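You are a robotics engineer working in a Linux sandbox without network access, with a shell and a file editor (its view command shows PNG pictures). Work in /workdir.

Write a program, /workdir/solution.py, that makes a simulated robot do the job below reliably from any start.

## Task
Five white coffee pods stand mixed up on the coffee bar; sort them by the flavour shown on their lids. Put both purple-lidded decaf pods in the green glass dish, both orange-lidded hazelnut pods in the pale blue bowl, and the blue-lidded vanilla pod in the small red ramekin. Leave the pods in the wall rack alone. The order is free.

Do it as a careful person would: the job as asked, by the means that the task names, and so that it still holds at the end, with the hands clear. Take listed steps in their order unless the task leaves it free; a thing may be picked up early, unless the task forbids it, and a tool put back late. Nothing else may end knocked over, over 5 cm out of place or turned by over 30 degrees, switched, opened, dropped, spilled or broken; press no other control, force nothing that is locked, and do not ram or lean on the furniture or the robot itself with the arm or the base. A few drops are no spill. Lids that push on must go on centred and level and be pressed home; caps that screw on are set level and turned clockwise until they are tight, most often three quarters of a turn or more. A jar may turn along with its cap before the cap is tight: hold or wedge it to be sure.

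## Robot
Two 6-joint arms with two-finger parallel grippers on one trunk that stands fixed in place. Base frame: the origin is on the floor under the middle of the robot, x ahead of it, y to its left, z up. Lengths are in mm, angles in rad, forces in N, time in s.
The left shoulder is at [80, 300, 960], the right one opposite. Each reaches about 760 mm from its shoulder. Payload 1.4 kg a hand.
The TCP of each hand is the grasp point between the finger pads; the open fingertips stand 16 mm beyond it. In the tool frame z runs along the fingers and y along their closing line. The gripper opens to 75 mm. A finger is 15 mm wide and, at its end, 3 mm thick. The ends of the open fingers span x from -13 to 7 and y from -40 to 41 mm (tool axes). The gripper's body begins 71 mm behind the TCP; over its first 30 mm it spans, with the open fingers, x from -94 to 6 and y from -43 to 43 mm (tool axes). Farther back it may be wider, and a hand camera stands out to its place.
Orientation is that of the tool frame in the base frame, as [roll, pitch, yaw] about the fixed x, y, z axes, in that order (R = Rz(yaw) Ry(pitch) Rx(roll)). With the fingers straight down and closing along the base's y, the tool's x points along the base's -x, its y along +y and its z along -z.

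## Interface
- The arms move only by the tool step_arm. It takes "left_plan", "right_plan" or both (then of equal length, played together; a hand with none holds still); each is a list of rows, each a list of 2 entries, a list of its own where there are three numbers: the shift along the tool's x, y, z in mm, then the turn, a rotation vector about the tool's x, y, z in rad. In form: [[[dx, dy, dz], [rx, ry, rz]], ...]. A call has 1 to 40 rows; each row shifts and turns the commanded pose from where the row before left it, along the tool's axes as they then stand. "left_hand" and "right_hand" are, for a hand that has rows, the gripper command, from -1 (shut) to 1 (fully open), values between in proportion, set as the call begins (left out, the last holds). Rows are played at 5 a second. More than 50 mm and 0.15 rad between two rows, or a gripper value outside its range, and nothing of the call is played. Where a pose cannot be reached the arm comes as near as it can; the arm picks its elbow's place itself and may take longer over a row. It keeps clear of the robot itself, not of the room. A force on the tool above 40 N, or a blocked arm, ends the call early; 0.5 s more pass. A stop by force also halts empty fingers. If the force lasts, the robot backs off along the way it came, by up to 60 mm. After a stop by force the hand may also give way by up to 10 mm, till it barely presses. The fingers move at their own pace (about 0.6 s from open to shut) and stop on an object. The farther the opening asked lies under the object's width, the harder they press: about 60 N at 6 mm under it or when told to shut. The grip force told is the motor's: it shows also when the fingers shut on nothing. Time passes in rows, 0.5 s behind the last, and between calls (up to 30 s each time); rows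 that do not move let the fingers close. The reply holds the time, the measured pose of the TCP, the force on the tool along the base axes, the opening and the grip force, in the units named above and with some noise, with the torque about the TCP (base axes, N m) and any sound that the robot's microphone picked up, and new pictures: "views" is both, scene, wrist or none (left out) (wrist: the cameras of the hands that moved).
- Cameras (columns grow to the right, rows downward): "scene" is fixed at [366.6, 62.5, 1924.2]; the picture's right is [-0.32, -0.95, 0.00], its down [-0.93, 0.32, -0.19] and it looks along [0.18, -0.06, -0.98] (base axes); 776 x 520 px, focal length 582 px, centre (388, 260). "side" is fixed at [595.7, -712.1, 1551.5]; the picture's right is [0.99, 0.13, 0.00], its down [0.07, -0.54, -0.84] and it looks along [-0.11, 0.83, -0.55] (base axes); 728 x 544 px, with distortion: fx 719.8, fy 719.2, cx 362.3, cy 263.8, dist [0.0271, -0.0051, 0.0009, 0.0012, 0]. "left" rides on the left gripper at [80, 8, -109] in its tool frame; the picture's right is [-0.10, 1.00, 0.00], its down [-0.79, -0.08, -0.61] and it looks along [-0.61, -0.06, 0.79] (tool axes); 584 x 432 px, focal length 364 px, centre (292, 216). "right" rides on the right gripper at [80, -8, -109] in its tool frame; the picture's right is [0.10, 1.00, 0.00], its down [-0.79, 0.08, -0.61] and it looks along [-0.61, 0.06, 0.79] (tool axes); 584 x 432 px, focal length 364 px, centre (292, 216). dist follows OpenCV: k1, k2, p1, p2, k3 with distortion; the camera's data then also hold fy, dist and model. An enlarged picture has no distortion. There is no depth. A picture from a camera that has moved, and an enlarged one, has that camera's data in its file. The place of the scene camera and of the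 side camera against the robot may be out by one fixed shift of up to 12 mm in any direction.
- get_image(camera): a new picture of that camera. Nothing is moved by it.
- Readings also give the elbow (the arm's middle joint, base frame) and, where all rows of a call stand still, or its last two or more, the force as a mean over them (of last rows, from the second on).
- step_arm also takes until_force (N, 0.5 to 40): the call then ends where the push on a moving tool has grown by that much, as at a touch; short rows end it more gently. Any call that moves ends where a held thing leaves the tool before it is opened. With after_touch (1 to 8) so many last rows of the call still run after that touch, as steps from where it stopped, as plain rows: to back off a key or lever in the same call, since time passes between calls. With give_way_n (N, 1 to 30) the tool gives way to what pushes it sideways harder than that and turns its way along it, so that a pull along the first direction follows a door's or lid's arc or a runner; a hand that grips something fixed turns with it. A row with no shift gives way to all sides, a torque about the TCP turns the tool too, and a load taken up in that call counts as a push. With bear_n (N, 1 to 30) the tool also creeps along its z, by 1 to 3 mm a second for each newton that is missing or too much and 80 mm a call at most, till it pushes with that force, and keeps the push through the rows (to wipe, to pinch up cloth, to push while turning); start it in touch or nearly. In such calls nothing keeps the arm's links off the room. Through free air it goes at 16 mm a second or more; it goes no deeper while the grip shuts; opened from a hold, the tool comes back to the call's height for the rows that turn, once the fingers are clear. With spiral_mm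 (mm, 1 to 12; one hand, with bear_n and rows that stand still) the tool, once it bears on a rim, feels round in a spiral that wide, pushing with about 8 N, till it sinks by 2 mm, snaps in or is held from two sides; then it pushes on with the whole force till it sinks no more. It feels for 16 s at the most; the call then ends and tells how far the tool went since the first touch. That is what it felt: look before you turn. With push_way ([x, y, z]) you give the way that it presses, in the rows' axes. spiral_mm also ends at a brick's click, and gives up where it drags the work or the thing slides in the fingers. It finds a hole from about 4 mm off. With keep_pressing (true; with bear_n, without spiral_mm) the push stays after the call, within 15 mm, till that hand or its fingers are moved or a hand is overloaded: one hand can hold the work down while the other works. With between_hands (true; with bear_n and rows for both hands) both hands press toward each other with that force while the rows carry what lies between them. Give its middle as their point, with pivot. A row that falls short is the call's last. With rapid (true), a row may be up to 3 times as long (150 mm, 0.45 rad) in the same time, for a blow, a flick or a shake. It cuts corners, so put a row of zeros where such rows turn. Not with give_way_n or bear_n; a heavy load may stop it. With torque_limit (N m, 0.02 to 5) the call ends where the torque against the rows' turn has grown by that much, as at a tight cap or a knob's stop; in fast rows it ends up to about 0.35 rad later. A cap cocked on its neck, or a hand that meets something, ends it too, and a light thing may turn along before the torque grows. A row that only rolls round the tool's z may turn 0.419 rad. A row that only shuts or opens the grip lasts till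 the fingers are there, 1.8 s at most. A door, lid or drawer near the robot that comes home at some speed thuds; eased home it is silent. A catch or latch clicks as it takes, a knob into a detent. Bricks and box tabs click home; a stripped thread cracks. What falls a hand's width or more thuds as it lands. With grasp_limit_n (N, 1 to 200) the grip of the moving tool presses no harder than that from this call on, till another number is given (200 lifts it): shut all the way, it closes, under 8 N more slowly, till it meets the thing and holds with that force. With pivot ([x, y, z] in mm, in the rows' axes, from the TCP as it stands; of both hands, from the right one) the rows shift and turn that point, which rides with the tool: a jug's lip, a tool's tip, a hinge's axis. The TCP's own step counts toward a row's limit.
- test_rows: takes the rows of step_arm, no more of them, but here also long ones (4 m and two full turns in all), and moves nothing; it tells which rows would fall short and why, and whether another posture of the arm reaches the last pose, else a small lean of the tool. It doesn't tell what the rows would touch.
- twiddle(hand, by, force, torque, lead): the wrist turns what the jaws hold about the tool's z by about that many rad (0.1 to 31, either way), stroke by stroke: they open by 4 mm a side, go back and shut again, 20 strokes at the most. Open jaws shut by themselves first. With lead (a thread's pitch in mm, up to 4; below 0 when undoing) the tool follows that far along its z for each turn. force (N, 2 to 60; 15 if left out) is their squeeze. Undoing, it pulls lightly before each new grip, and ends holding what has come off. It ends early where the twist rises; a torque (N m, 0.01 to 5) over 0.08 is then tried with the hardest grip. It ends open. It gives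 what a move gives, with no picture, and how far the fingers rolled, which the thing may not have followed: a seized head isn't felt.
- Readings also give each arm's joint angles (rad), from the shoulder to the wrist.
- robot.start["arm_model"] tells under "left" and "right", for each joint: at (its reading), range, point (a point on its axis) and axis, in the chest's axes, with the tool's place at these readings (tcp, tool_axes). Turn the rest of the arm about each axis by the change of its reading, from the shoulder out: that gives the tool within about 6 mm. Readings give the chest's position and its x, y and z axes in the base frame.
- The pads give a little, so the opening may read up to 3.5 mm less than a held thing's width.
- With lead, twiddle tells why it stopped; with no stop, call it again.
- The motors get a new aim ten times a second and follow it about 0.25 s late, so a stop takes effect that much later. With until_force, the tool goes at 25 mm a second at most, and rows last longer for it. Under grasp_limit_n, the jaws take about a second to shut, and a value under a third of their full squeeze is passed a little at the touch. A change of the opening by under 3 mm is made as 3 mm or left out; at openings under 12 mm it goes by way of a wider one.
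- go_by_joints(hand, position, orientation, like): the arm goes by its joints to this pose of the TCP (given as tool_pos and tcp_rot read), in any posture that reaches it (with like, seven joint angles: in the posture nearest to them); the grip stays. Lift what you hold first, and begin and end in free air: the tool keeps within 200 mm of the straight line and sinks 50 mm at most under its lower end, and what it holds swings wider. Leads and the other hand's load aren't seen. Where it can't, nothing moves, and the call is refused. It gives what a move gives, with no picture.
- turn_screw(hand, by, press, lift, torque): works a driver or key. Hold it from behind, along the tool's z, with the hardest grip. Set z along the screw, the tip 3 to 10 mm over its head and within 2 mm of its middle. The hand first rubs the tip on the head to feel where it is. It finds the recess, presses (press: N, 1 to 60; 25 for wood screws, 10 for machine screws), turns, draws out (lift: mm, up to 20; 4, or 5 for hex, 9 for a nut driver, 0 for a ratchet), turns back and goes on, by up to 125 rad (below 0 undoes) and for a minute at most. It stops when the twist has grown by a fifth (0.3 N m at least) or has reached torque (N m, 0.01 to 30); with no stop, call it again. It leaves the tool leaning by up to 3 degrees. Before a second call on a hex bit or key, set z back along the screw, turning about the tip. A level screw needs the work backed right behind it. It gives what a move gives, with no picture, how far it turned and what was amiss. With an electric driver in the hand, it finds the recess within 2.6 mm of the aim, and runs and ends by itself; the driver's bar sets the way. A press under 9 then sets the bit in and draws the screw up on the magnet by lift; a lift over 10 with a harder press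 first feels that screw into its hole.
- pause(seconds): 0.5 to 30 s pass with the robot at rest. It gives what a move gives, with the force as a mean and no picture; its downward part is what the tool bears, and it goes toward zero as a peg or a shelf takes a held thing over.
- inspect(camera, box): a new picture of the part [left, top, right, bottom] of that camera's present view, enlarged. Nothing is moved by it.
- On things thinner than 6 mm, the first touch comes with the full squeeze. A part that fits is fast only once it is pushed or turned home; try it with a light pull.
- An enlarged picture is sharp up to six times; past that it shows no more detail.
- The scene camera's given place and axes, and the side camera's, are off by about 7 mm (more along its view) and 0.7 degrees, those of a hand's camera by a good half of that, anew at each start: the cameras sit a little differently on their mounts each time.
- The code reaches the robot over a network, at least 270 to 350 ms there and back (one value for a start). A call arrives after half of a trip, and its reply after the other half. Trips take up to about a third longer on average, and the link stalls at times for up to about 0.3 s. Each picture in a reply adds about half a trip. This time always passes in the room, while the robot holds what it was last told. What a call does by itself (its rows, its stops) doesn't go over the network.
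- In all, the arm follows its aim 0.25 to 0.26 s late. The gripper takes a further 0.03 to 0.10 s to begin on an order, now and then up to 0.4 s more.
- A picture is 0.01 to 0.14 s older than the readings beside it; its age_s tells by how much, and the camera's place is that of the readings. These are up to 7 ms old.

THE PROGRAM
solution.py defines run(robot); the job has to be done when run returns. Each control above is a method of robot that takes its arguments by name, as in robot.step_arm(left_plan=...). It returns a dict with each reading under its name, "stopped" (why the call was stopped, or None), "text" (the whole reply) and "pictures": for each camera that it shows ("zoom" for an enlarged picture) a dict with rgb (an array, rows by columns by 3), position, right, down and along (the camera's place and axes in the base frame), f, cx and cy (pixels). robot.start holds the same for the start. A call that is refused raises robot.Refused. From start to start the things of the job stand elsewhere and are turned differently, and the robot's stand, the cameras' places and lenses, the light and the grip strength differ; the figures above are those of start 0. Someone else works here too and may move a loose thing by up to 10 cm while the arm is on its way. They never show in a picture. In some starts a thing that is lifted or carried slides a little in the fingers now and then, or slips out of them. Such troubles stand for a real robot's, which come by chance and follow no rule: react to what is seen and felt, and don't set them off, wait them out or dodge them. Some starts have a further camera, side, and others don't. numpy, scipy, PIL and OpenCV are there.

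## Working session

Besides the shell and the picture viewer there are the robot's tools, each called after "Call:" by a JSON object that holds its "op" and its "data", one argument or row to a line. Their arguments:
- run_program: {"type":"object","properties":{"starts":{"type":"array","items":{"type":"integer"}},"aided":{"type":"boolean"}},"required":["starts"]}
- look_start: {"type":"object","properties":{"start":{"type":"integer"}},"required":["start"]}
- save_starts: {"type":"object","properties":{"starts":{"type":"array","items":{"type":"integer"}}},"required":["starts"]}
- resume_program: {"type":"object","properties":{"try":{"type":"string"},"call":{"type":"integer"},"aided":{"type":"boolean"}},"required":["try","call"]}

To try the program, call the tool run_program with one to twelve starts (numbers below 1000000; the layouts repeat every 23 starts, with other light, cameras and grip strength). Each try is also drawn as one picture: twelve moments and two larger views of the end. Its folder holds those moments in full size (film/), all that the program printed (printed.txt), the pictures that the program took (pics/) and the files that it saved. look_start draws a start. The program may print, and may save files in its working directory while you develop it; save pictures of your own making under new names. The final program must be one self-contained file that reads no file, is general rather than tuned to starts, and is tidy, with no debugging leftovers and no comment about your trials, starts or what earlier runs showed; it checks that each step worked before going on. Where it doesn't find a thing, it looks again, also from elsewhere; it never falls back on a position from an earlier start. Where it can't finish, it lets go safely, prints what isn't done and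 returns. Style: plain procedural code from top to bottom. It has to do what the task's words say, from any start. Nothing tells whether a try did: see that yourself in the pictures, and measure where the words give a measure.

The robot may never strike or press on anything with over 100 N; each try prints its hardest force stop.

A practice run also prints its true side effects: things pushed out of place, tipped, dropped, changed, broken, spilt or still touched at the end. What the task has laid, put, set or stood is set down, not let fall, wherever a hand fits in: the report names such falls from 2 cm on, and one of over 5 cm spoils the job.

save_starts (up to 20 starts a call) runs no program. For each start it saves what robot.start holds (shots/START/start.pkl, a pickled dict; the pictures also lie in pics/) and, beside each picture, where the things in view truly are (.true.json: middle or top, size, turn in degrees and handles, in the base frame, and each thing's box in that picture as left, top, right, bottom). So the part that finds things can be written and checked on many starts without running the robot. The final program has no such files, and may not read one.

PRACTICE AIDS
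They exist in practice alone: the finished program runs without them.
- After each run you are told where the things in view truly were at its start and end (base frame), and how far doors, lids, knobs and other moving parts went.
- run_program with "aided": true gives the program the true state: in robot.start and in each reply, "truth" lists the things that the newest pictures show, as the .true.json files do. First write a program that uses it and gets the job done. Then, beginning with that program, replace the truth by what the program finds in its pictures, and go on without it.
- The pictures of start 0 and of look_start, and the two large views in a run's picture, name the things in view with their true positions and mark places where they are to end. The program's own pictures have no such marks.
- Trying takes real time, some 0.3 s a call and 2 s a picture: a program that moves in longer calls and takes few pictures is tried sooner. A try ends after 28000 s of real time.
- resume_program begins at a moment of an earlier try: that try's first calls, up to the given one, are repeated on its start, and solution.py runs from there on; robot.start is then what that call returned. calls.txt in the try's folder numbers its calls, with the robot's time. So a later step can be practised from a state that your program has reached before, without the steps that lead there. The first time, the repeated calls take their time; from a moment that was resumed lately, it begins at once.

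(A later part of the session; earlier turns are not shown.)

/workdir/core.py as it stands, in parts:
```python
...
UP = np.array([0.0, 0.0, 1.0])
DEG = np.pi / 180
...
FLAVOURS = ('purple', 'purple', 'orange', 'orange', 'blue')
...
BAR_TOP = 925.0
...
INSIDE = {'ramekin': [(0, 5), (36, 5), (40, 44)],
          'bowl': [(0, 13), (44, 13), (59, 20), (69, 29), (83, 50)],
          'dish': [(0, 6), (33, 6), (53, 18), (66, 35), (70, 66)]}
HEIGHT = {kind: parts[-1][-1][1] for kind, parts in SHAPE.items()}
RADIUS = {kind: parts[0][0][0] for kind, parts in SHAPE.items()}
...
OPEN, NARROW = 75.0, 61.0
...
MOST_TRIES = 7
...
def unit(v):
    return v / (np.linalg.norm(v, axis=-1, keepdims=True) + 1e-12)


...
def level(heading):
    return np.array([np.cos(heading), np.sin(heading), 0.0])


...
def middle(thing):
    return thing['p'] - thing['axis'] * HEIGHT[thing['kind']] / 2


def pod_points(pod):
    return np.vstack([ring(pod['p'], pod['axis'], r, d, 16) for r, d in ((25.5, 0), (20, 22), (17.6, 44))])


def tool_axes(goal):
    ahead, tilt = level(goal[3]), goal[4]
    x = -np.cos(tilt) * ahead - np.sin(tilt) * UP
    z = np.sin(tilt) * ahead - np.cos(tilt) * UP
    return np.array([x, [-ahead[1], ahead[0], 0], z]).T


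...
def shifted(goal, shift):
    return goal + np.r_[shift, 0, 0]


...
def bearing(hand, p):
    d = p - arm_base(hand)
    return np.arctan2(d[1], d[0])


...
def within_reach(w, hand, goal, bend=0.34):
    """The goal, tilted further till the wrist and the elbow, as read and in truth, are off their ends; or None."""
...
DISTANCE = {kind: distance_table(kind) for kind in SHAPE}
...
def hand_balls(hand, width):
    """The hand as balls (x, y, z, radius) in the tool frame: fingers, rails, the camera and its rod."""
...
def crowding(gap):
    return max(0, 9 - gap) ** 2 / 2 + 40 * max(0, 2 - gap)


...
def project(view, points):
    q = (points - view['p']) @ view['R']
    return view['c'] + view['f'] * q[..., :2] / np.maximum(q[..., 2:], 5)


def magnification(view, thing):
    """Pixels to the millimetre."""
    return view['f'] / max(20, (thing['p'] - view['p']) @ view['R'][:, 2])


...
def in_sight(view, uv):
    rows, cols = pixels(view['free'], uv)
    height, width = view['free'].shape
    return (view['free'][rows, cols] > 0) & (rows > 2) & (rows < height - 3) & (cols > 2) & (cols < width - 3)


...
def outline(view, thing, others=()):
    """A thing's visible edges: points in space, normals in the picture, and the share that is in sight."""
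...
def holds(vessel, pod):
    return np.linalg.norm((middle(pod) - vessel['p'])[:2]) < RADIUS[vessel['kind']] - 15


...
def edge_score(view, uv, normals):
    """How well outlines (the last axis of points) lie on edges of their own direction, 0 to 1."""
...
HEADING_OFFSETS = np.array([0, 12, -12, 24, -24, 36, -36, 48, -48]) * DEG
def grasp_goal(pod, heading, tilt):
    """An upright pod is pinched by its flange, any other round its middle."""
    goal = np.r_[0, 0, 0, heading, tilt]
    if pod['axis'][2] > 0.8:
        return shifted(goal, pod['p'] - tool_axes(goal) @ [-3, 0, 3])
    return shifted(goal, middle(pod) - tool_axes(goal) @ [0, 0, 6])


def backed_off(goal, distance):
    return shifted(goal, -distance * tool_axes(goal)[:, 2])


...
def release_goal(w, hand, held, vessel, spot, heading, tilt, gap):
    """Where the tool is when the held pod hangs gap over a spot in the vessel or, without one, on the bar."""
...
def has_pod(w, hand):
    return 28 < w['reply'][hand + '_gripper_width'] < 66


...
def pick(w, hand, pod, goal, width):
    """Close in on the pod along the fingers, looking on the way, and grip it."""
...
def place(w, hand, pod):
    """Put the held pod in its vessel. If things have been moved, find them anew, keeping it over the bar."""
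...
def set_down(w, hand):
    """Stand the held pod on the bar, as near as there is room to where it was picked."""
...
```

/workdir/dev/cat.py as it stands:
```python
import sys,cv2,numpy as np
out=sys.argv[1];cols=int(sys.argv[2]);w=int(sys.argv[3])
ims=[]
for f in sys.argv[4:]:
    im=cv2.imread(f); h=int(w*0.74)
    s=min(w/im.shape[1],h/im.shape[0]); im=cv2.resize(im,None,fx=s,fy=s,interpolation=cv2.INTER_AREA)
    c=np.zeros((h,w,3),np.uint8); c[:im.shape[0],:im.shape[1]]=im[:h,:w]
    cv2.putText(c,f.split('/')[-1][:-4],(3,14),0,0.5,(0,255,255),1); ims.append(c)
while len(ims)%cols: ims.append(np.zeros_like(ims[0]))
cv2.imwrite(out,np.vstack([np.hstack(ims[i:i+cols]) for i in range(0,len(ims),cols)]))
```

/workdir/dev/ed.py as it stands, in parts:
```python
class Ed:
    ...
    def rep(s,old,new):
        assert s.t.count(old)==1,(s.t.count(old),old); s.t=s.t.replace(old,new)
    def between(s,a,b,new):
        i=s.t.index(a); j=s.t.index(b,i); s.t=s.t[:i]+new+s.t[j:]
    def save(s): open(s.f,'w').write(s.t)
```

```bash
cd /workdir && sed -n 860,1290p core.py
```

```text
    if not reply['stopped'] and 'out of reach' not in reply['text']:
        return True
    w['aim'][hand] = read_pose(reply, hand)
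    try:
        w['reply'] = w['robot'].go_by_joints(hand=hand, position=reply[hand + '_tool_pos'],
                                             orientation=reply[hand + '_tcp_rot'], like=reply[hand + '_joint angles'])
    except w['robot'].Refused:
        pass
    return False


def still(n):
    return [[[0, 0, 0], [0, 0, 0]]] * n


def move(w, hand, goals, step=35, views='none', **options):
    """Take the true tool through the goals, at step mm a row. Tells whether it got there unhindered."""
    before = as_goal(*true_pose(hand, w['aim'][hand], w['x'][ERRORS[hand]]))
    forget_local_error(w, hand, np.linalg.norm(goals[-1][:3] - before[:3]))
    p, R = w['aim'][hand]
    rows = []
    for goal in goals:
        n = int(max(np.linalg.norm((goal - before)[:3]) / step, np.abs(goal - before)[3:].max() / 0.08)) + 1
        for i in range(1, n + 1):
            point = within_reach(w, hand, before + (goal - before) * i / n, 0.28)
            if point is None:
                return False
            next_p, next_R = forward(hand, joints_for(w, hand, point))
            shift, rotvec = next_p - p, Rotation.from_matrix(R.T @ next_R).as_rotvec()
            parts = int(max(np.linalg.norm(shift) / 48, np.linalg.norm(rotvec) / 0.14)) + 1
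            for _ in range(parts):
                rows.append([(R.T @ shift / parts).tolist(), (rotvec / parts).tolist()])
                p, R = p + shift / parts, R @ turn(rotvec / parts)
        rows += still(1)
        before = goal
    for first in range(0, len(rows), 40):
        p, R = w['aim'][hand]
        for shift, rotvec in rows[first:first + 40]:
            p, R = p + R @ shift, R @ turn(rotvec)
        w['aim'][hand] = p, R
        if not send(w, hand, rows[first:first + 40], views=views if first + 40 >= len(rows) else 'none', **options):
            return False
    return True


def forget_local_error(w, hand, distance):
    """Backlash and flex change as the arm moves: what was learnt of them fades with the distance."""
    local = ERRORS[hand][9:]
    kept = 0.9 * np.exp(-distance / 150)
    w['x'][local] *= kept
    w['P'][local, :] *= kept
    w['P'][:, local] *= kept
    w['P'][local, local] += (1 - kept ** 2) * (LOCAL_SPREAD * w['doubt'][hand]) ** 2


def settle(w, hand, goal, tolerance, press=10):
    """Creep to a goal, aiming past it by what the soft joints lag, downward by press at most. Returns the miss."""
    trim = np.zeros(3)
    for attempt in range(6):
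        if not move(w, hand, [shifted(goal, trim)], step=6):
            break
        miss = goal[:3] - tool_pose(w, hand)[0]
        wanted = np.clip(trim + 0.8 * miss, [-10, -10, -press], 10)
        if np.linalg.norm(miss) < tolerance + 0.6 * attempt or np.linalg.norm(wanted - trim) < 1:
            break
        trim = wanted
    return np.linalg.norm(goal[:3] - tool_pose(w, hand)[0])


def here(w, hand):
    return as_goal(*tool_pose(w, hand))


def park(w, hand):
    """Rise clear of everything, then draw back out of the scene camera's sight."""
    goal = np.r_[250, HANDS[hand] * 420, 1085, HANDS[hand] * 30 * DEG, 35 * DEG]
    for attempt in range(3):
        if move(w, hand, [raised(w, hand, here(w, hand), hand_balls(hand, OPEN), SAFE_HEIGHT + 20 * attempt), goal]):
            break
    if np.linalg.norm(read_pose(w['reply'], hand)[0] - w['aim'][hand][0]) > 14:
        w['aim'][hand] = read_pose(w['reply'], hand)


# ---------------------------------------------------------------- planning

HEADING_OFFSETS = np.array([0, 12, -12, 24, -24, 36, -36, 48, -48]) * DEG


def grasp_goal(pod, heading, tilt):
    """An upright pod is pinched by its flange, any other round its middle."""
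    goal = np.r_[0, 0, 0, heading, tilt]
    if pod['axis'][2] > 0.8:
        return shifted(goal, pod['p'] - tool_axes(goal) @ [-3, 0, 3])
    return shifted(goal, middle(pod) - tool_axes(goal) @ [0, 0, 6])


def backed_off(goal, distance):
    return shifted(goal, -distance * tool_axes(goal)[:, 2])


def in_hand(pod, p, R):
    return {'kind': 'pod', 'p': (pod['p'] - p) @ R, 'axis': pod['axis'] @ R}


def plan_pick(w, hand, pod, tilt):
    """The cost, goal and opening of the clearest grasp at that tilt."""
    best = (np.inf, None, None)
    for width, offset in itertools.product((OPEN, NARROW), HEADING_OFFSETS):
        goal = grasp_goal(pod, bearing(hand, pod['p']) + offset, tilt)
        cost = (offset / (20 * DEG)) ** 2 + ((tilt - 42 * DEG) / (15 * DEG)) ** 2
        if abs(pod['axis'][2]) < 0.8:
            along, across = pod['axis'] @ level(goal[3]), pod['axis'] @ tool_axes(goal)[:, 1]
            cost += (100 * along ** 2 + 8) * across ** 2
        if cost >= best[0]:
            continue
        reachable = within_reach(w, hand, shifted(goal, 10 * UP))
        if reachable is None or reachable[4] > tilt:
            continue
        path = [backed_off(goal, distance) for distance in (0, 12, 25, 45, 65, 85)] + [shifted(goal, 20 * UP)]
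        balls = hand_balls(hand, width)
        cost += crowding(clearance(path, balls, [thing for thing in w['things'] if thing is not pod]))
        cost += crowding(clearance(path, balls, [pod], -np.inf))
        best = min(best, (cost, goal, width), key=lambda option: option[0])
    return best


def release_goal(w, hand, held, vessel, spot, heading, tilt, gap):
    """Where the tool is when the held pod hangs gap over a spot in the vessel or, without one, on the bar."""
    goal = np.r_[0, 0, 0, heading, tilt]
    for _ in range(3):
        R = tool_axes(goal)
        goal[:3] = (spot + (0 if vessel is None else vessel['p']) - R @ middle(held)) * [1, 1, 0]
        points = goal[:3] + pod_points(held) @ R.T
        goal[2] = np.max(floor_under(vessel, points) - points[:, 2]) + gap
        reachable = within_reach(w, hand, goal)
        if reachable is None or reachable[4] == goal[4]:
            break
        goal = reachable
    return reachable


def spots_in(w, hand, pod, vessel, room):
    """Offsets from the vessel's middle, with their costs. The first of two pods goes to the far side."""
    ahead = bearing(hand, vessel['p'])
    inside = [middle(t) - vessel['p'] for t in w['things'] if t['kind'] == 'pod' and t is not pod and holds(vessel, t)]
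    if FLAVOURS.count(pod['flavour']) == 1:
        return [(back ** 2 / 12, -back * level(ahead)) for back in (0, 4, 9)]
    if not inside:
        flat = INSIDE[vessel['kind']][1][0] - SHAPE['pod'][-1][-1][0]
        return [(abs(a) / 10 + less / 2, (flat - less) * level(ahead + a * DEG))
                for less in (1, 8, 15) for a in (0, 25, -25)]
    spots = [r * level(ahead + a * DEG) for r in range(16, int(RADIUS[vessel['kind']]) - 28, 6) for a in range(0, 360, 15)]
    apart = [min(np.linalg.norm((spot - other)[:2]) for other in inside) for spot in spots]
    return [(spot @ spot / 300 + (max(0, 2 * RADIUS['pod'] + room - d) / 3) ** 2, spot)
            for spot, d in zip(spots, apart) if d > 44]


def plan_place(w, hand, pod, held, tilt, room=8, limit=np.inf):
    """The cost and the choices (spot, heading, tilt, gap) of the best release that costs less than limit."""
    vessel = home_of(w, pod)
    others = [thing for thing in w['things'] if thing is not pod]
    bystanders = [thing for thing in others if thing is not vessel]
    balls, load = hand_balls(hand, 2 * RADIUS['pod'] + 8), pod_balls(held, -4)
    options = [(cost + (offset / (20 * DEG)) ** 2 + gap ** 2 / 10, spot, offset, gap)
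               for cost, spot in spots_in(w, hand, pod, vessel, room)
               for offset in HEADING_OFFSETS for gap in (1, 5, 10, 15, 20, 27, 36)]
    best = (limit, None)
    for cost, spot, offset, gap in sorted(options, key=lambda option: option[0]):
        if cost >= best[0]:
            break
        heading = bearing(hand, vessel['p'] + spot) + offset
        goal = release_goal(w, hand, held, vessel, spot, heading, tilt, gap)
        if goal is None:
            continue
        cost += ((goal[4] - tilt) / (9 * DEG)) ** 2
        if cost + crowding(clearance([goal], balls, others)) >= best[0]:
            continue
        path = [goal] + [release_goal(w, hand, held, vessel, spot, heading, goal[4], gap + rise) for rise in (14, 28, 42)]
        path = [point for point in path if point is not None]
        cost += crowding(clearance(path, balls, others)) + crowding(clearance(path, load, bystanders))
        if cost < best[0]:
            best = (cost, (spot, heading, tilt, gap))
    return best


def plan(w, pods):
    """The hand, pod, grasp and opening for the pod that can be put home with the most room."""
    picks = []
    for pod, hand, tilt in itertools.product(pods, HANDS, np.arange(30, 67, 6) * DEG):
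        if w['calibrated'][hand]:
            cost, goal, width = plan_pick(w, hand, pod, tilt)
            reach = sum(np.linalg.norm(t['p'] - arm_base(hand)) for t in (pod, home_of(w, pod)))
            if goal is not None:
                picks.append((cost + reach / 100 + 10 * pod['tries'], hand, pod, goal, width))
    best = (np.inf, None)
    for cost, hand, pod, goal, width in sorted(picks, key=lambda pick: pick[0]):
        if cost >= best[0]:
            break
        held = in_hand(pod, goal[:3], tool_axes(goal))
        more, choice = plan_place(w, hand, pod, held, goal[4], limit=best[0] - cost)
        if choice is not None:
            best = (cost + more, (hand, pod, goal, width))
    return best[1]


def home_of(w, pod):
    return next((thing for thing in w['things'] if thing['kind'] == HOME[pod['flavour']]), None)


def is_sorted(w, pod):
    vessel = home_of(w, pod)
    return vessel is not None and among(pod, w['things']) and holds(vessel, pod)


# ---------------------------------------------------------------- picking and placing

def has_pod(w, hand):
    return 28 < w['reply'][hand + '_gripper_width'] < 66


def feel_for_pod(w, hand):
    """Find how the pod sits in the fingers, from the last hand picture."""
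    held, w['held'] = w['held'], None
    view = view_of(w, hand, w['reply']['pictures'][hand])
    w['held'] = held
    view['p'], view['R'] = w['mount'][hand]
    guesses = [dict(held, axis=turn([0, swing * DEG, 0]) @ held['axis']) for swing in (0, -20, 20)]
    found = max((locate(view, guess, [], 9, 0.2) for guess in guesses), key=lambda s: s['match'])
    if found['match'] > 0.55:
        held.update(p=found['p'], axis=found['axis'])
    return found['match'] > 0.55


def study(w, hand, pod):
    """Find how a toppled pod lies, from the last hand picture."""
    view = view_of(w, hand, w['reply']['pictures'][hand])
    others = [thing for thing in w['things'] if thing is not pod]
    guesses = [resting(posed_pod(middle(pod), axis), others) for axis in toppled_axes(12) + [pod['axis'], UP]]
    found = max((locate(view, guess, others, 12, 0.2) for guess in guesses), key=lambda s: s['match'])
    if found['match'] > 0.55:
        pod.update(p=found['p'], axis=found['axis'])
        loosen(w, pod, [8, 8, 4])


def pick(w, hand, pod, goal, width):
    """Close in on the pod along the fingers, looking on the way, and grip it."""
    def before(distance):
        return backed_off(grasp_goal(pod, *goal[3:]), distance)

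    target = vessel_of(w['things'], pod) or pod
    above = raised(w, hand, before(85), hand_balls(hand, OPEN), SAFE_HEIGHT)
    if not move(w, hand, [above, before(85)], views='both', width=width):
        return False
    if target is pod and not is_landmark(w['things'], pod):
        study(w, hand, pod)
        _, goal, width = plan_pick(w, hand, pod, goal[4])
        if goal is None or not move(w, hand, [before(85)], step=18, views='both', width=width):
            return False
    if not look(w, hand, target):
        return False
    if not move(w, hand, [before(38)], step=12, views='wrist') or not look(w, hand, target):
        return False
    if not move(w, hand, [before(38), before(4)], step=8, views='wrist') or not look(w, hand, target):
        return False
    if settle(w, hand, before(0), 2) > 6:
        return False
    send(w, hand, still(6), width=0, grasp_limit_n=GRIP_FORCE)
    if not has_pod(w, hand):
        return False
    held = in_hand(pod, *tool_pose(w, hand))
    held['p'][1] -= middle(held)[1]
    w['held'] = dict(held, hand=hand, pod=pod, tilt=goal[4])
    w['things'] = [thing for thing in w['things'] if thing is not pod]
    pod['put'] = False
    return True


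def carry(w, hand, goal, least, views='none'):
    """Take the held pod over the goal, with its foot at least that high and clear of everything on the way."""
    load = pod_balls(w['held'])
    balls = np.vstack([hand_balls(hand, 2 * RADIUS['pod']), load])
    for height in np.arange(least, max(least, SAFE_HEIGHT) + 60, 6):
        ends = [raised(w, hand, end, load, height) for end in (here(w, hand), goal)]
        if clearance(np.linspace(*ends, 30), balls, w['things']) > 14:
            break
    return move(w, hand, ends, step=18, views=views) and has_pod(w, hand)


def place(w, hand, pod):
    """Put the held pod in its vessel. If things have been moved, find them anew, keeping it over the bar."""
    held, origin = w['held'], here(w, hand)
    lifted = raised(w, hand, origin, pod_balls(held), pod['p'][2] + 14)
    move(w, hand, [lifted], step=10, views='wrist')
    if not has_pod(w, hand):
        return False
    feel_for_pod(w, hand)
    for room, aside in ((8, 0), (12, 130), (16, 0), (20, 130)):
        vessel = home_of(w, pod)
        choice = vessel and plan_place(w, hand, pod, held, held['tilt'], room)[1]
        if choice and lower(w, hand, vessel, choice):
            return True
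        if not has_pod(w, hand) or not carry(w, hand, shifted(origin, [0, aside, 0]), SAFE_HEIGHT):
            return False
        survey(w)
    return False


def lower(w, hand, vessel, choice):
    """Come at the vessel from in front, lower the pod into it, looking on the way, and let go."""
    held, (spot, heading, tilt, gap) = w['held'], choice

    def release(rise=0):
        goal = release_goal(w, hand, held, vessel, spot, heading, tilt, gap + rise)
        return here(w, hand) if goal is None else goal

    over_rim = vessel['p'][2] + 14
    in_front_of = np.r_[release()[:3] - (RADIUS[vessel['kind']] + 20) * level(heading), heading, tilt]
    if not carry(w, hand, in_front_of, over_rim, 'both') or not look(w, hand, vessel):
        return False
    feel_for_pod(w, hand)
    rise = max(12, over_rim - floor_under(vessel, np.array([vessel['p'] + spot]))[0] - gap)
    if not carry(w, hand, release(rise), over_rim, 'both') or not look(w, hand, vessel):
        return False
    feel_for_pod(w, hand)
    if not move(w, hand, [release(rise), release(12)], step=8) or not has_pod(w, hand):
        return False
    if here(w, hand)[2] > release(12)[2] + 18 or settle(w, hand, release(), 3, 2) > 13 or not has_pod(w, hand):
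        return False
    pod = held['pod']
    open_hand(w, hand)
    pod['put'] = holds(vessel, pod)
    return True


def open_hand(w, hand):
    """Open just enough to free the pod, and note where it is."""
    held, (p, R) = w['held'], tool_pose(w, hand)
    send(w, hand, still(4), width=w['reply'][hand + '_gripper_width'] + 11)
    held['pod'].update(p=p + R @ held['p'], axis=R @ held['axis'])
    loosen(w, held['pod'], [10, 10, 10])
    w['things'].append(held['pod'])
    w['held'] = None


def set_down(w, hand):
    """Stand the held pod on the bar, as near as there is room to where it was picked."""
    held = w['held']
    balls = np.vstack([hand_balls(hand, OPEN), pod_balls(held, -8)])
    options = []
    for aside in (0, 40, -40, 80, -80, 120, -120):
        spot = middle(held['pod']) + [0, aside, 0]
        goal = release_goal(w, hand, held, None, spot, bearing(hand, spot), held['tilt'], 1)
        if goal is not None:
            options.append((abs(aside) / 40 + crowding(clearance([goal], balls, w['things'])), goal))
    if options:
        goal = min(options, key=lambda option: option[0])[1]
        if carry(w, hand, goal, SAFE_HEIGHT) and move(w, hand, [shifted(goal, 12 * UP)], step=8):
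            settle(w, hand, goal, 3, 2)
    open_hand(w, hand)


# ---------------------------------------------------------------- the job

def new_world(robot):
    reply = robot.start
    scene = make_view(reply['pictures']['scene'])
    w = {'robot': robot, 'reply': reply, 'held': None, 'things': [],
         'x': np.zeros(STATE_SIZE), 'P': np.eye(STATE_SIZE),
         'aim': {hand: read_pose(reply, hand) for hand in HANDS},
         'calibrated': {hand: False for hand in HANDS}, 'doubt': {hand: 1 for hand in HANDS},
         'mount': {'scene': (scene['p'], scene['R']), **{hand: camera_mount(reply, hand) for hand in HANDS}}}
    w['job'] = [{'kind': kind} for kind in INSIDE] + [{'kind': 'pod', 'flavour': f, 'tries': 0, 'put': False} for f in FLAVOURS]
    for i, thing in enumerate(w['job']):
        thing.update(p=np.zeros(3), axis=UP, slot=36 + 3 * i + np.arange(3))
    for hand in HANDS:
        # The joints may be degrees off while the fingertips, as they now stand, are only millimetres off.
        p, R = w['aim'][hand]
        links = np.eye(15)
        links[6:9, :6] = np.array([p - forward(hand, inverse(hand, p, R) + 1e-3 * e)[0] for e in np.eye(6)]).T / 1e-3
        spread = np.r_[np.array([0.8, 1, 1, 3.5, 2.5, 2.5]) * DEG, 6, 6, 6, LOCAL_SPREAD]
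        w['P'][np.ix_(ERRORS[hand], ERRORS[hand])] = links * spread ** 2 @ links.T
    w['P'][ERRORS['scene'], ERRORS['scene']] = np.square([9, 9, 10] + [0.6 * DEG] * 3)
    return w


def next_step(w):
    """Survey the bar and choose what to pick. Before giving up, survey it thoroughly."""
    for thorough in (False, True):
        survey(w, thorough)
        step = plan(w, [pod for pod in w['things'] if pod['kind'] == 'pod' and pod['tries'] < MOST_TRIES
                        and home_of(w, pod) and not is_sorted(w, pod)])
        if step is not None:
            return step
    return None


def run(robot):
    w = new_world(robot)
    for hand in HANDS:
        move(w, hand, [shifted(here(w, hand), [-25, 0, 95])])
        park(w, hand)
    survey(w)
    for hand in HANDS:
        for heading in (-20, -30, -8):
            if not w['calibrated'][hand]:
                look_over_bar(w, hand, heading * DEG)
        park(w, hand)

    step = next_step(w)
    while step is not None:
        hand, pod, goal, width = step
        pod['tries'] += 1
        if pick(w, hand, pod, goal, width) and not place(w, hand, pod) and has_pod(w, hand):
            set_down(w, hand)
        if w['held'] is not None:
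            # It slipped out, and will be sought from here.
            pod['p'], w['held'] = tool_pose(w, hand)[0], None
        park(w, hand)
        step = next_step(w)

    left_over = [pod for pod in w['job'] if pod['kind'] == 'pod' and not is_sorted(w, pod)]
    for pod in left_over:
        print(f"Not done: a pod with a {pod['flavour']} lid is not in the {HOME[pod['flavour']]}.")
    if not left_over:
        print('All five pods are sorted.')
```

```bash
cd /workdir && ls runs/013_start20 | head -100 | tr '\n' ' '; echo; cat dev/hook.py; cat dev/ed.py
```

```text
calls.txt d005_survey.jpg d006_left.jpg d008_right.jpg d010_survey.jpg d011_right.jpg d011_scene.jpg d012_right.jpg d013_right.jpg d019_held.jpg d020_held.jpg d020_right.jpg d020_scene.jpg d021_held.jpg d021_right.jpg d021_scene.jpg d026_survey.jpg d027_left.jpg d027_scene.jpg d028_left.jpg d029_left.jpg d033_held.jpg d034_held.jpg d034_left.jpg d034_scene.jpg d035_held.jpg d035_left.jpg d035_scene.jpg d041_survey.jpg d042_left.jpg d042_scene.jpg d043_left.jpg d044_left.jpg d048_held.jpg d049_held.jpg d049_left.jpg d049_scene.jpg d050_held.jpg d050_left.jpg d050_scene.jpg d057_survey.jpg d058_left.jpg d058_scene.jpg d059_left.jpg d060_left.jpg d064_held.jpg d065_held.jpg d065_left.jpg d065_scene.jpg d066_held.jpg d066_left.jpg d066_scene.jpg d072_survey.jpg d073_right.jpg d073_scene.jpg d074_right.jpg d075_right.jpg d077_survey.jpg d078_right.jpg d078_scene.jpg d079_right.jpg d080_right.jpg d082_survey.jpg d083_right.jpg d083_scene.jpg d084_right.jpg d085_right.jpg d087_survey.jpg d088_right.jpg d088_scene.jpg d089_right.jpg d090_right.jpg d092_survey.jpg d093_right.jpg d093_scene.jpg d094_right.jpg d095_right.jpg d097_survey.jpg d098_right.jpg d098_scene.jpg d099_right.jpg d100_right.jpg d102_survey.jpg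 d103_right.jpg d103_scene.jpg d104_right.jpg d105_right.jpg d107_survey.jpg d108_survey.jpg film film.png log.pkl log.txt pics printed.txt solution.py 


# ================================================================ DEV ONLY
import pickle as _pk, time as _tm, traceback as _tb
np.set_printoptions(suppress=True, linewidth=200, precision=1)
_L = {'f': None, 'n': 0, 'w': None, 'truth': {}, 'replies': [], 'inlook': False, 'loc': []}


def _log(*a):
    print(*a, file=_L['f'], flush=True)


def _name(t):
    return (t.get('flavour') or t['kind'])[:4] + (str((int(t['slot'][0]) - 36) // 3) if 'slot' in t else '')


def _true_things(r):
    T = r.get('truth')
    T = T if isinstance(T, list) or T is None else T['things']
    kinds = {'coffee pod': 'pod', 'ramekin': 'ramekin', 'cereal bowl': 'bowl', 'candy dish': 'dish'}
    return [dict(t, kind=kinds[t['name']]) for t in T or [] if t['name'] in kinds]


def _err(t):
    T = [u for u in _L['truth'].get('now', []) if u['kind'] == t['kind']]
    if not T:
        return ''
    e = min((middle(t) - np.array(u['centre']) for u in T), key=np.linalg.norm)
    return 'err%s' % e if np.linalg.norm(e) < 60 else 'err?'


class _Robot:
    def __init__(self, robot):
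        self.r, self.start, self.Refused = robot, robot.start, robot.Refused

    def __getattr__(self, name):
        def call(**k):
            r = getattr(self.r, name)(**k)
            _L['n'] += 1
            _L['replies'].append((name, k, dict(r)))
            if r.get('truth') is not None and r.get('pictures'):
                _L['truth']['now'] = _true_things(r)
            if name == 'step_arm':
                h = 'left' if 'left_plan' in k else 'right'
                w = _L['w']
                _L['hand'] = h
                g = as_goal(*true_pose(h, read_pose(r, h), w['x'][ERRORS[h]]))
                _log('  #%d t%.0f %s n%d' % (_L['n'], r['t'], h[0], len(k[h + '_plan'])), g[:3], g[3:] / DEG, 'lag', read_pose(r, h)[0] - w['aim'][h][0],
                     'w', r[h + '_gripper_width'], 'gf', r[h + '_grasp_force'], 'F', r[h + '_force'], r['stopped'] or '',
                     'SHORT' if 'short' in r['text'] else '', [l for l in r['text'].split('\n') if 'sound' in l or 'heard' in l] or '')
            else:
                _log('  #%d %s' % (_L['n'], name))
                if name == 'go_by_joints':
                    print('resync at', _L['n'])
            return r
        return call


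def _overlay(view, things, tag):
    im = view['rgb'].astype(np.uint8).copy()
    im[view['free'] == 0] = im[view['free'] == 0] * 0.6 + np.array([0, 0, 60])
    for t in things:
        pts = outline(view, t, things)[0]
        for u in project(view, pts):
            cv2.circle(im, tuple(np.rint(u).astype(int).tolist()), 1, (0, 255, 0), -1)
    cv2.putText(im, '%d %s' % (_L['n'], tag), (4, 16), 0, .55, (255, 255, 0), 2)
    cv2.imwrite('d%03d_%s.jpg' % (_L['n'], tag), im[..., ::-1])


def _wrap(name):
    def deco(f):
        orig = globals()[name]
        globals()[name] = lambda *a, **k: f(orig, *a, **k)
    return deco


@_wrap('new_world')
def _(orig, robot):
    _L['w'] = orig(robot)
    return _L['w']


@_wrap('locate')
def _(orig, view, thing, *a, **k):
    s = orig(view, thing, *a, **k)
    if _L['inlook'] and s['share'] > 0.1:
        _L['loc'].append('%s%s m%.2f s%.2f d%.0f' % ('S:' if view['rgb'].shape[1] > 600 else '', _name(thing), s['match'], s['share'], np.linalg.norm(s['p'] - thing['p'])))
    return s


def _looked(tag, w, hand, f):
    _L['inlook'], _L['loc'] = True, []
    before = tool_pose(w, hand)[0]
    out = f()
    _L['inlook'] = False
    _log(tag, out, 'tool moved', tool_pose(w, hand)[0] - before, '|', ', '.join(_L['loc']))
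    return out


@_wrap('look')
def _(orig, w, hand, target):
    out = _looked('look', w, hand, lambda: orig(w, hand, target))
    if target is not None:
        _log('   target', _name(target), target['p'], _err(target))
    for cam, pic in w['reply']['pictures'].items():
        if cam in (hand, 'scene'):
            _overlay(view_of(w, cam, pic), w['things'], cam)
    return out


@_wrap('look_over_bar')
def _(orig, w, hand, *a):
    _looked('over_bar', w, hand, lambda: orig(w, hand, *a))
    _log('   cal', w['calibrated'], w['x'][ERRORS[hand]][:6] / DEG, w['x'][ERRORS[hand]][6:9])
    _overlay(view_of(w, hand, w['reply']['pictures'][hand]), w['things'], hand)


@_wrap('learn')
def _(orig, w, camera, view, sightings):
    out = orig(w, camera, view, sightings)
    if not out:
        _log('   MISFIT', camera)
    return out


@_wrap('feel_for_pod')
def _(orig, w, hand):
    p0 = w['held']['p'].copy()
    out = _looked('feel', w, hand, lambda: orig(w, hand))
    held = w['held']
    p, R = tool_pose(w, hand)
    world = {'kind': 'pod', 'p': p + R @ held['p'], 'axis': R @ held['axis']}
    _log('   held', p0, '->', held['p'], 'lean %.0f' % (np.arccos(world['axis'][2]) / DEG), _err(world))
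    view = make_view(w['reply']['pictures'][hand]); view['p'], view['R'] = w['mount'][hand]
    _overlay(view, [held], 'held')
    return out


@_wrap('survey')
def _(orig, w, *a, **k):
    orig(w, *a, **k)
    _log('SURVEY', len(w['things']))
    for t in w['things']:
        v = vessel_of(w['things'], t) if t['kind'] == 'pod' else None
        _log('     ', _name(t), t['p'], 'lean %.0f' % (np.arccos(np.clip(t['axis'][2], -1, 1)) / DEG), v['kind'] if v else '', _err(t))
    last = [r for n, k, r in _L['replies'] if 'scene' in r.get('pictures', {})][-1]
    _overlay(view_of(w, 'scene', last['pictures']['scene']), w['things'], 'survey')


@_wrap('plan')
def _(orig, w, pods):
    t = _tm.time()
    _L['inplan'] = True
    out = orig(w, pods)
    _L['inplan'] = False
    _log('PLAN %.1fs' % (_tm.time() - t), out and (out[0], _name(out[1]), out[2][:3], out[2][3:] / DEG))
    return out


@_wrap('plan_place')
def _(orig, *a, **k):
    out = orig(*a, **k)
    if not _L.get('inplan'):
        _log('plan_place cost %.1f' % out[0], out[1] and (out[1][0], 'head %.0f tilt %.0f gap %s' % (out[1][1] / DEG, out[1][2] / DEG, out[1][3])))
    return out


for _n in ('pick', 'place', 'lower', 'set_down'):
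    @_wrap(_n)
    def _(orig, *a, _n=_n, **k):
        out = orig(*a, **k)
        _log('==', _n, out)
        if not out and _n != 'set_down':
            print(_n, 'failed at call', _L['n'])
        return out


@_wrap('study')
def _(orig, w, hand, pod):
    a = pod['axis'].copy()
    _looked('study', w, hand, lambda: orig(w, hand, pod))
    _log('   axis', a * 100, '->', pod['axis'] * 100, _err(pod))


_run = run


def run(robot):
    _L['f'] = open('log.txt', 'w')
    try:
        _run(_Robot(robot))
    except Exception:
        _log(_tb.format_exc())
        print(_tb.format_exc()[-700:])
    finally:
        _pk.dump([('start', {}, dict(robot.start))] + _L['replies'], open('log.pkl', 'wb'))
class Ed:
    def __init__(s,f='/workdir/core.py'): s.f=f; s.t=open(f).read()
    def rep(s,old,new):
        assert s.t.count(old)==1,(s.t.count(old),old); s.t=s.t.replace(old,new)
    def between(s,a,b,new):
        i=s.t.index(a); j=s.t.index(b,i); s.t=s.t[:i]+new+s.t[j:]
    def save(s): open(s.f,'w').write(s.t)
```

```bash
cd /workdir && python3 dev/rep.py runs/013_start20 | cut -c1-220 | tail -60
```

```text
runs/013_start20 ob ob 
   r purp4(34 36) c0.6/g1 rel tilt 35.4 lag -4.1 
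   l oran6(-15 48) c1.1/g1 rel tilt 54.8 lag 6.5 
   l oran5(13 42) c5.4/g1 rel tilt 42.4 lag 0.2 
   l blue7(-26 48) c5.7/g5 rel tilt 61.4 lag 8.9 
   r purp3(52 42) LOOK#75 pick!#75 
   r purp3(52 42) LOOK#80 pick!#80 
   r purp3(52 42) LOOK#85 pick!#85 
   r purp3(52 42) LOOK#90 pick!#90 
   r purp3(52 42) LOOK#95 pick!#95 
   r purp3(52 42) LOOK#100 pick!#100 
   r purp3(52 42) LOOK#105 pick!#105 
   end 
   end
```

```bash
cd /workdir && grep -n "PLAN" runs/013_start20/log.txt | head; awk '/#72 /,/#77 /' runs/013_start20/log.txt | cut -c1-230; cd runs/013_start20 && python3 ../../dev/cat.py ../../dev/out.png 2 584 d073_right.jpg d074_right.jpg d075_right.jpg d073_scene.jpg
```

```text
33:PLAN 0.6s ('right', 'purp4', array([483.1, -13.5, 969.6]), array([34.1, 36. ]))
79:PLAN 0.5s ('left', 'oran6', array([468.3, 190.2, 969. ]), array([-15.1,  48. ]))
124:PLAN 0.6s ('left', 'oran5', array([548.6, 418.8, 969.3]), array([13.7, 42. ]))
170:PLAN 0.5s ('left', 'blue7', array([495.4,  84.9, 968.8]), array([-26.3,  48. ]))
215:PLAN 0.2s ('right', 'purp3', array([568.5, -25.5, 969. ]), array([52.5, 42. ]))
237:PLAN 0.2s ('right', 'purp3', array([568.5, -25.3, 968.9]), array([52.6, 42. ]))
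259:PLAN 0.2s ('right', 'purp3', array([568.4, -25.1, 968.9]), array([52.6, 42. ]))
281:PLAN 0.2s ('right', 'purp3', array([568.3, -25. , 968.9]), array([52.6, 42. ]))
303:PLAN 0.2s ('right', 'purp3', array([568.2, -24.9, 968.9]), array([52.6, 42. ]))
325:PLAN 0.2s ('right', 'purp3', array([568.1, -24.8, 968.9]), array([52.6, 42. ]))
  #72 get_image
SURVEY 8
      rame0 [671.   -4.3 968.9] lean 0  err[-1.   2.7 -1.1]
      bowl1 [686.7 229.6 975. ] lean 0  err[-0.3  2.6 -0. ]
      dish2 [ 529.3 -146.7  991.3] lean 0  err[-1.7  3.3  0.3]
      purp3 [571.1 -22.2 968.7] lean 0  err[-0.9  2.8 -0.3]
      purp4 [ 543.6 -141.6  973.5] lean 2 dish err[-0.5  1.6 -2.5]
      blue7 [683.7 -10.8 973.2] lean 1 ramekin err[ 0.1  2.  -0.8]
      oran6 [711.7 223.4 986.9] lean 2 bowl err[-1.8  2.8  4.9]
      oran5 [663.3 239.7 987. ] lean 3 bowl err[-1.8  3.6  5. ]
PLAN 0.2s ('right', 'purp3', array([568.5, -25.5, 969. ]), array([52.5, 42. ]))
  #73 t195 r n21 [ 535.7  -73.2 1035.1] [51.8 42.7] lag [ 1.7 -2.5  3. ] w 75.1 gf 0.1 F [-5.2, -2.2, -3.0]   
look True tool moved [ 0.6 -1.7 -0.6] | S:rame0 m0.79 s0.87 d2, S:bowl1 m1.00 s1.00 d4, S:dish2 m0.76 s0.24 d2, S:purp3 m1.00 s1.00 d7, rame0 m0.59 s0.69 d3, bowl1 m0.75 s0.52 d2, purp3 m0.63 s1.00 d3
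   target purp3 [571.1 -22.  968.7] err[-0.9  3.  -0.3]
  #74 t197 r n5 [550.  -47.2 998.4] [52.6 42. ] lag [-3.  -1.7  1.3] w 75.1 gf 0.1 F [-5.9, -3.0, -1.7]   
look True tool moved [-0.2  0.1 -0.8] | rame0 m0.45 s0.62 d2, bowl1 m0.76 s0.54 d2, purp3 m0.53 s1.00 d1
   target purp3 [571.1 -22.  968.7] err[-0.9  3.  -0.3]
  #75 t200 r n8 [565.1 -30.  973.4] [52.7 41.9] lag [-1.7 -2.6  1.5] w 75.1 gf 0.0 F [-6.1, -2.8, -2.4]   
look False tool moved [0. 0. 0.] | rame0 m0.14 s0.66 d5, bowl1 m0.50 s0.37 d1, purp3 m0.27 s1.00 d1
   target purp3 [571.1 -22.  968.7] err[-0.9  3.  -0.3]
== pick False
  #76 t206 r n23 [ 252.6 -421.2 1081.8] [-30.1  34.3] lag [ 2.7 -1.2 -3.4] w 75.1 gf 0.0 F [1.6, 1.3, -1.4]   
  #77 get_image
```

View /workdir/dev/out.png

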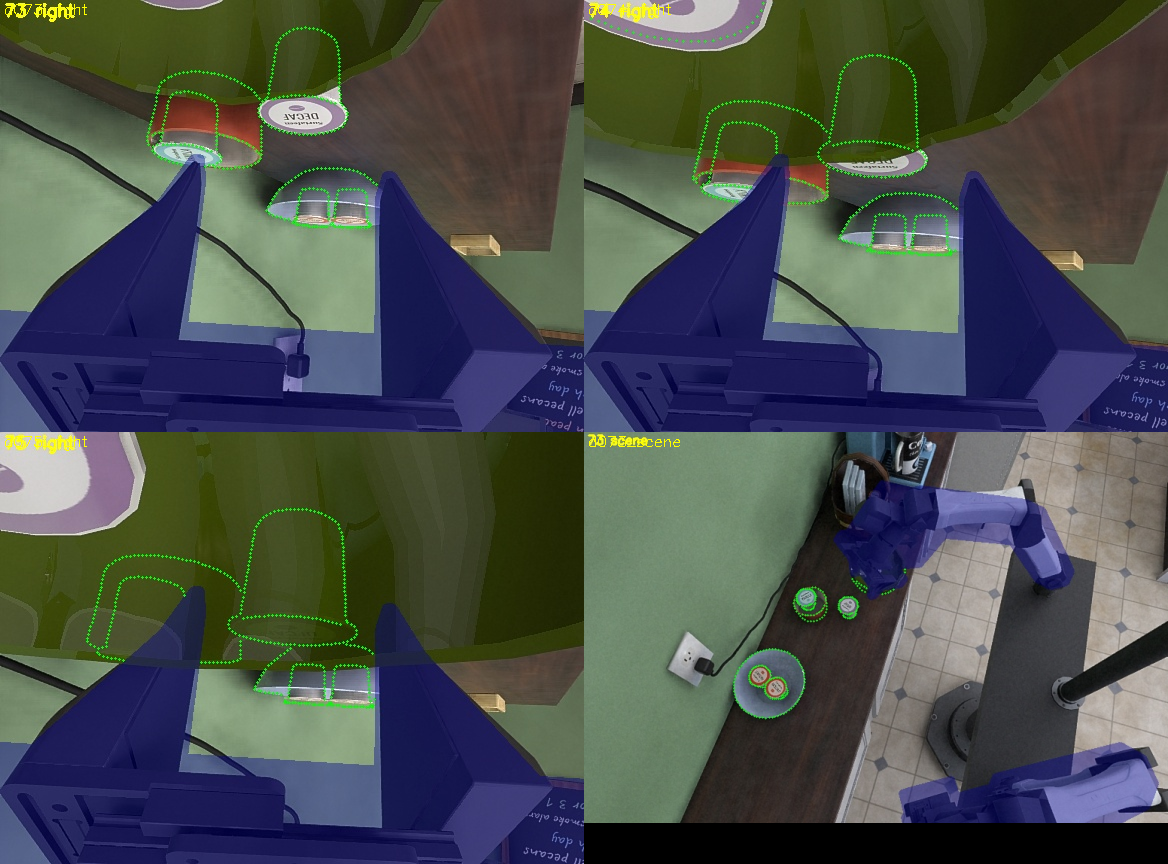

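```bash
cd /workdir && cp core.py dev/core_013.py && cat > /tmp/e1.py <<'EOF'
import sys; sys.path.insert(0,'/workdir/dev')
from ed import Ed
e=Ed()
e.between('def clearance(goals', 'def crowding(gap)', '''def distance_to(thing, points):
    d = points - thing['p']
    depth = -d @ thing['axis']
    radius = np.sqrt(np.maximum((d * d).sum(-1) - depth ** 2, 0))
    cells = np.rint(depth + 60).astype(int).clip(0, 179), np.rint(radius).astype(int).clip(0, 159)
    return DISTANCE[thing['kind']][cells]


def clearance(goals, balls, things, floor=BAR_TOP):
    """The least gap between the balls, with the tool at any of the goals, and the bar or the things."""
    points = np.vstack([goal[:3] + balls[:, :3] @ tool_axes(goal).T for goal in goals])
    radii = np.tile(balls[:, 3], len(goals))
    return min([(points[:, 2] - radii).min() - floor] + [(distance_to(t, points) - radii).min() for t in things])


def hidden(eye, points, things, margin=1.5):
    """Which of the points the things hide from the eye."""
    rays, lengths = unit(points - eye), np.linalg.norm(points - eye, axis=1)
    hit = np.zeros(len(points), bool)
    for thing in things:
        reach = np.hypot(RADIUS[thing['kind']], HEIGHT[thing['kind']] / 2) + margin
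        nearest = (rays @ (middle(thing) - eye)).clip(0, lengths)
        near = np.linalg.norm(eye + nearest[:, None] * rays - middle(thing), axis=1) < reach
        if near.any():
            along = (nearest[near, None] + np.arange(-reach, reach, 3)).clip(0, lengths[near, None] - margin - 3)
            hit[near] |= (distance_to(thing, eye + along[..., None] * rays[near, None]) < margin).any(1)
    return hit


''')
e.between('''    uv = project(view, lines[:, :3])
    keep = in_sight(view, uv)''', 'def edge_score(', '''    keep = in_sight(view, project(view, lines[:, :3]))
    keep &= ~hidden(view['p'], lines[:, :3], others, max(1.5, 2 / magnification(view, thing)))
    return lines[keep, :3], lines[keep, 3:], keep.mean()


''')
e.rep('''def outline(view, thing, others=()):
    """A thing's visible edges: points in space, normals in the picture, and the share that is in sight."""
''','''def outline(view, thing, others=()):
    """A thing's visible edges: points in space, normals in the picture, and the share that is in sight."""
    others = [other for other in others if other is not thing]
''')
e.rep('''def vessel_of(things, pod):''','''def holds(vessel, pod):
    return np.linalg.norm((middle(pod) - vessel['p'])[:2]) < RADIUS[vessel['kind']] - 15


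def vessel_of(things, pod):''')
e.between('def plan_pick(', 'def release_goal(', '''def blindness(w, hand, goals, pod, others):
    """The share of the pod that the others hide from the hand camera, with the tool at the goals."""
    eyes = [goal[:3] + tool_axes(goal) @ w['mount'][hand][0] for goal in goals]
    return np.mean([hidden(eye, pod_points(pod), others) for eye in eyes])


def plan_pick(w, hand, pod, tilt):
    """The cost, goal and opening of the clearest grasp at that tilt. One that has failed is avoided."""
    others = [thing for thing in w['things'] if thing is not pod]
    best = (np.inf, None, None)
    for width, offset in itertools.product((OPEN, NARROW), HEADING_OFFSETS):
        goal = grasp_goal(pod, bearing(hand, pod['p']) + offset, tilt)
        cost = (offset / (20 * DEG)) ** 2 + ((tilt - 42 * DEG) / (15 * DEG)) ** 2
        cost += sum(12 * np.exp(-np.sum(((goal - failed) / [20, 20, 20, 0.3, 0.3]) ** 2)) for failed in pod['failed'])
        if abs(pod['axis'][2]) < 0.8:
            along, across = pod['axis'] @ level(goal[3]), pod['axis'] @ tool_axes(goal)[:, 1]
            cost += (100 * along ** 2 + 8) * across ** 2
        if cost >= best[0]:
            continue
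        reachable = within_reach(w, hand, shifted(goal, 10 * UP))
        if reachable is None or reachable[4] > tilt:
            continue
        path = [backed_off(goal, distance) for distance in (0, 12, 25, 45, 65, 85)]
        balls = hand_balls(hand, width)
        cost += crowding(clearance(path + [shifted(goal, 20 * UP)], balls, others))
        cost += crowding(clearance(path, balls, [pod], -np.inf))
        if cost < best[0]:
            cost += 25 * blindness(w, hand, path[::2], pod, others) ** 2
            best = min(best, (cost, goal, width), key=lambda option: option[0])
    return best


''')
e.rep("cost + reach / 100 + 10 * pod['tries']", "cost + reach / 100 + 5 * len(pod['failed'])")
e.rep("""    w['job'] = [{'kind': kind} for kind in INSIDE] + [{'kind': 'pod', 'flavour': f, 'tries': 0, 'put': False} for f in FLAVOURS]
""","""    w['job'] = [{'kind': kind} for kind in INSIDE]
    w['job'] += [{'kind': 'pod', 'flavour': flavour, 'failed': [], 'put': False} for flavour in FLAVOURS]
""")
e.rep("pod['tries'] < MOST_TRIES", "len(pod['failed']) < MOST_TRIES")
e.rep("""        pod['tries'] += 1
        if pick(w, hand, pod, goal, width) and not place(w, hand, pod) and has_pod(w, hand):
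            set_down(w, hand)
""","""        pod['failed'].append(goal)
        if pick(w, hand, pod, goal, width) and not place(w, hand, pod) and has_pod(w, hand):
            set_down(w, hand)
""")
e.t=e.t.replace("pod['failed']","pod['tried']").replace("'failed': []","'tried': []").replace("for failed in pod","for tried in pod").replace("(goal - failed)","(goal - tried)")
e.rep("One that has failed is avoided.","One that was tried before is avoided.")
e.save()
EOF
python3 /tmp/e1.py && grep -n "in_front\|covered(" core.py; cat dev/t_survey.py; cat dev/mk.sh
```

```text
324:def covered(view, hull, uv, margin):
343:                keep &= ~covered(view, other, project(view, points), 0.5)
348:        lines.append(np.c_[points, normals][covered(view, parts[-1], project(view, points), -3)])
1188:    in_front_of = np.r_[release()[:3] - (RADIUS[vessel['kind']] + 20) * level(heading), heading, tilt]
1189:    if not carry(w, hand, in_front_of, over_rim, 'both') or not look(w, hand, vessel):
import sys,pickle,json,time; sys.path.insert(0,'.'); sys.path.insert(0,'dev')
import core as C, numpy as np
from vis import from_truth
class Rb: pass
rng=range(*map(int,sys.argv[1:3]))
for s in rng:
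    d=pickle.load(open(f'shots/{s}/start.pkl','rb')); T=from_truth(json.load(open(f'shots/{s}/pics/000_scene.true.json')))
    rb=Rb(); rb.start=d; t0=time.time(); w=C.new_world(rb); t1=time.time()
    p,R=C.read_pose(d,'left'); pf,Rf=C.forward('left',C.inverse('left',p,R)); assert abs(pf-p).max()<1e-6 and abs(Rf-R).max()<1e-9
    v=C.view_of(w,'scene',d['pictures']['scene']); v['free'][:]=1
    F=C.detect(v,[]); fl=iter(['purple','purple','orange','orange','blue']); out=[]
    for t in T:
        n=next(fl) if t['kind']=='pod' else None
        c=[f for f in F if f['kind']==t['kind'] and np.linalg.norm(f['p']-t['p'])<35]
        out.append('%s:%s'%((n or t['kind'])[:3],'MISS' if not c else '%.2f'%c[0]['match']+('' if c[0].get('flavour')==n and c[0]['axis'][2]>.99 else '!!')))
    print(s,len(F),*out,[(w['mount'][h][0]-[80,8*C.HANDS[h],-109]).round().tolist() for h in C.HANDS] if s<4 else '','%.1f %.1f'%(t1-t0,time.time()-t1))
cd /workdir && cat core.py dev/hook.py > solution.py && python3 -c "import solution"
```

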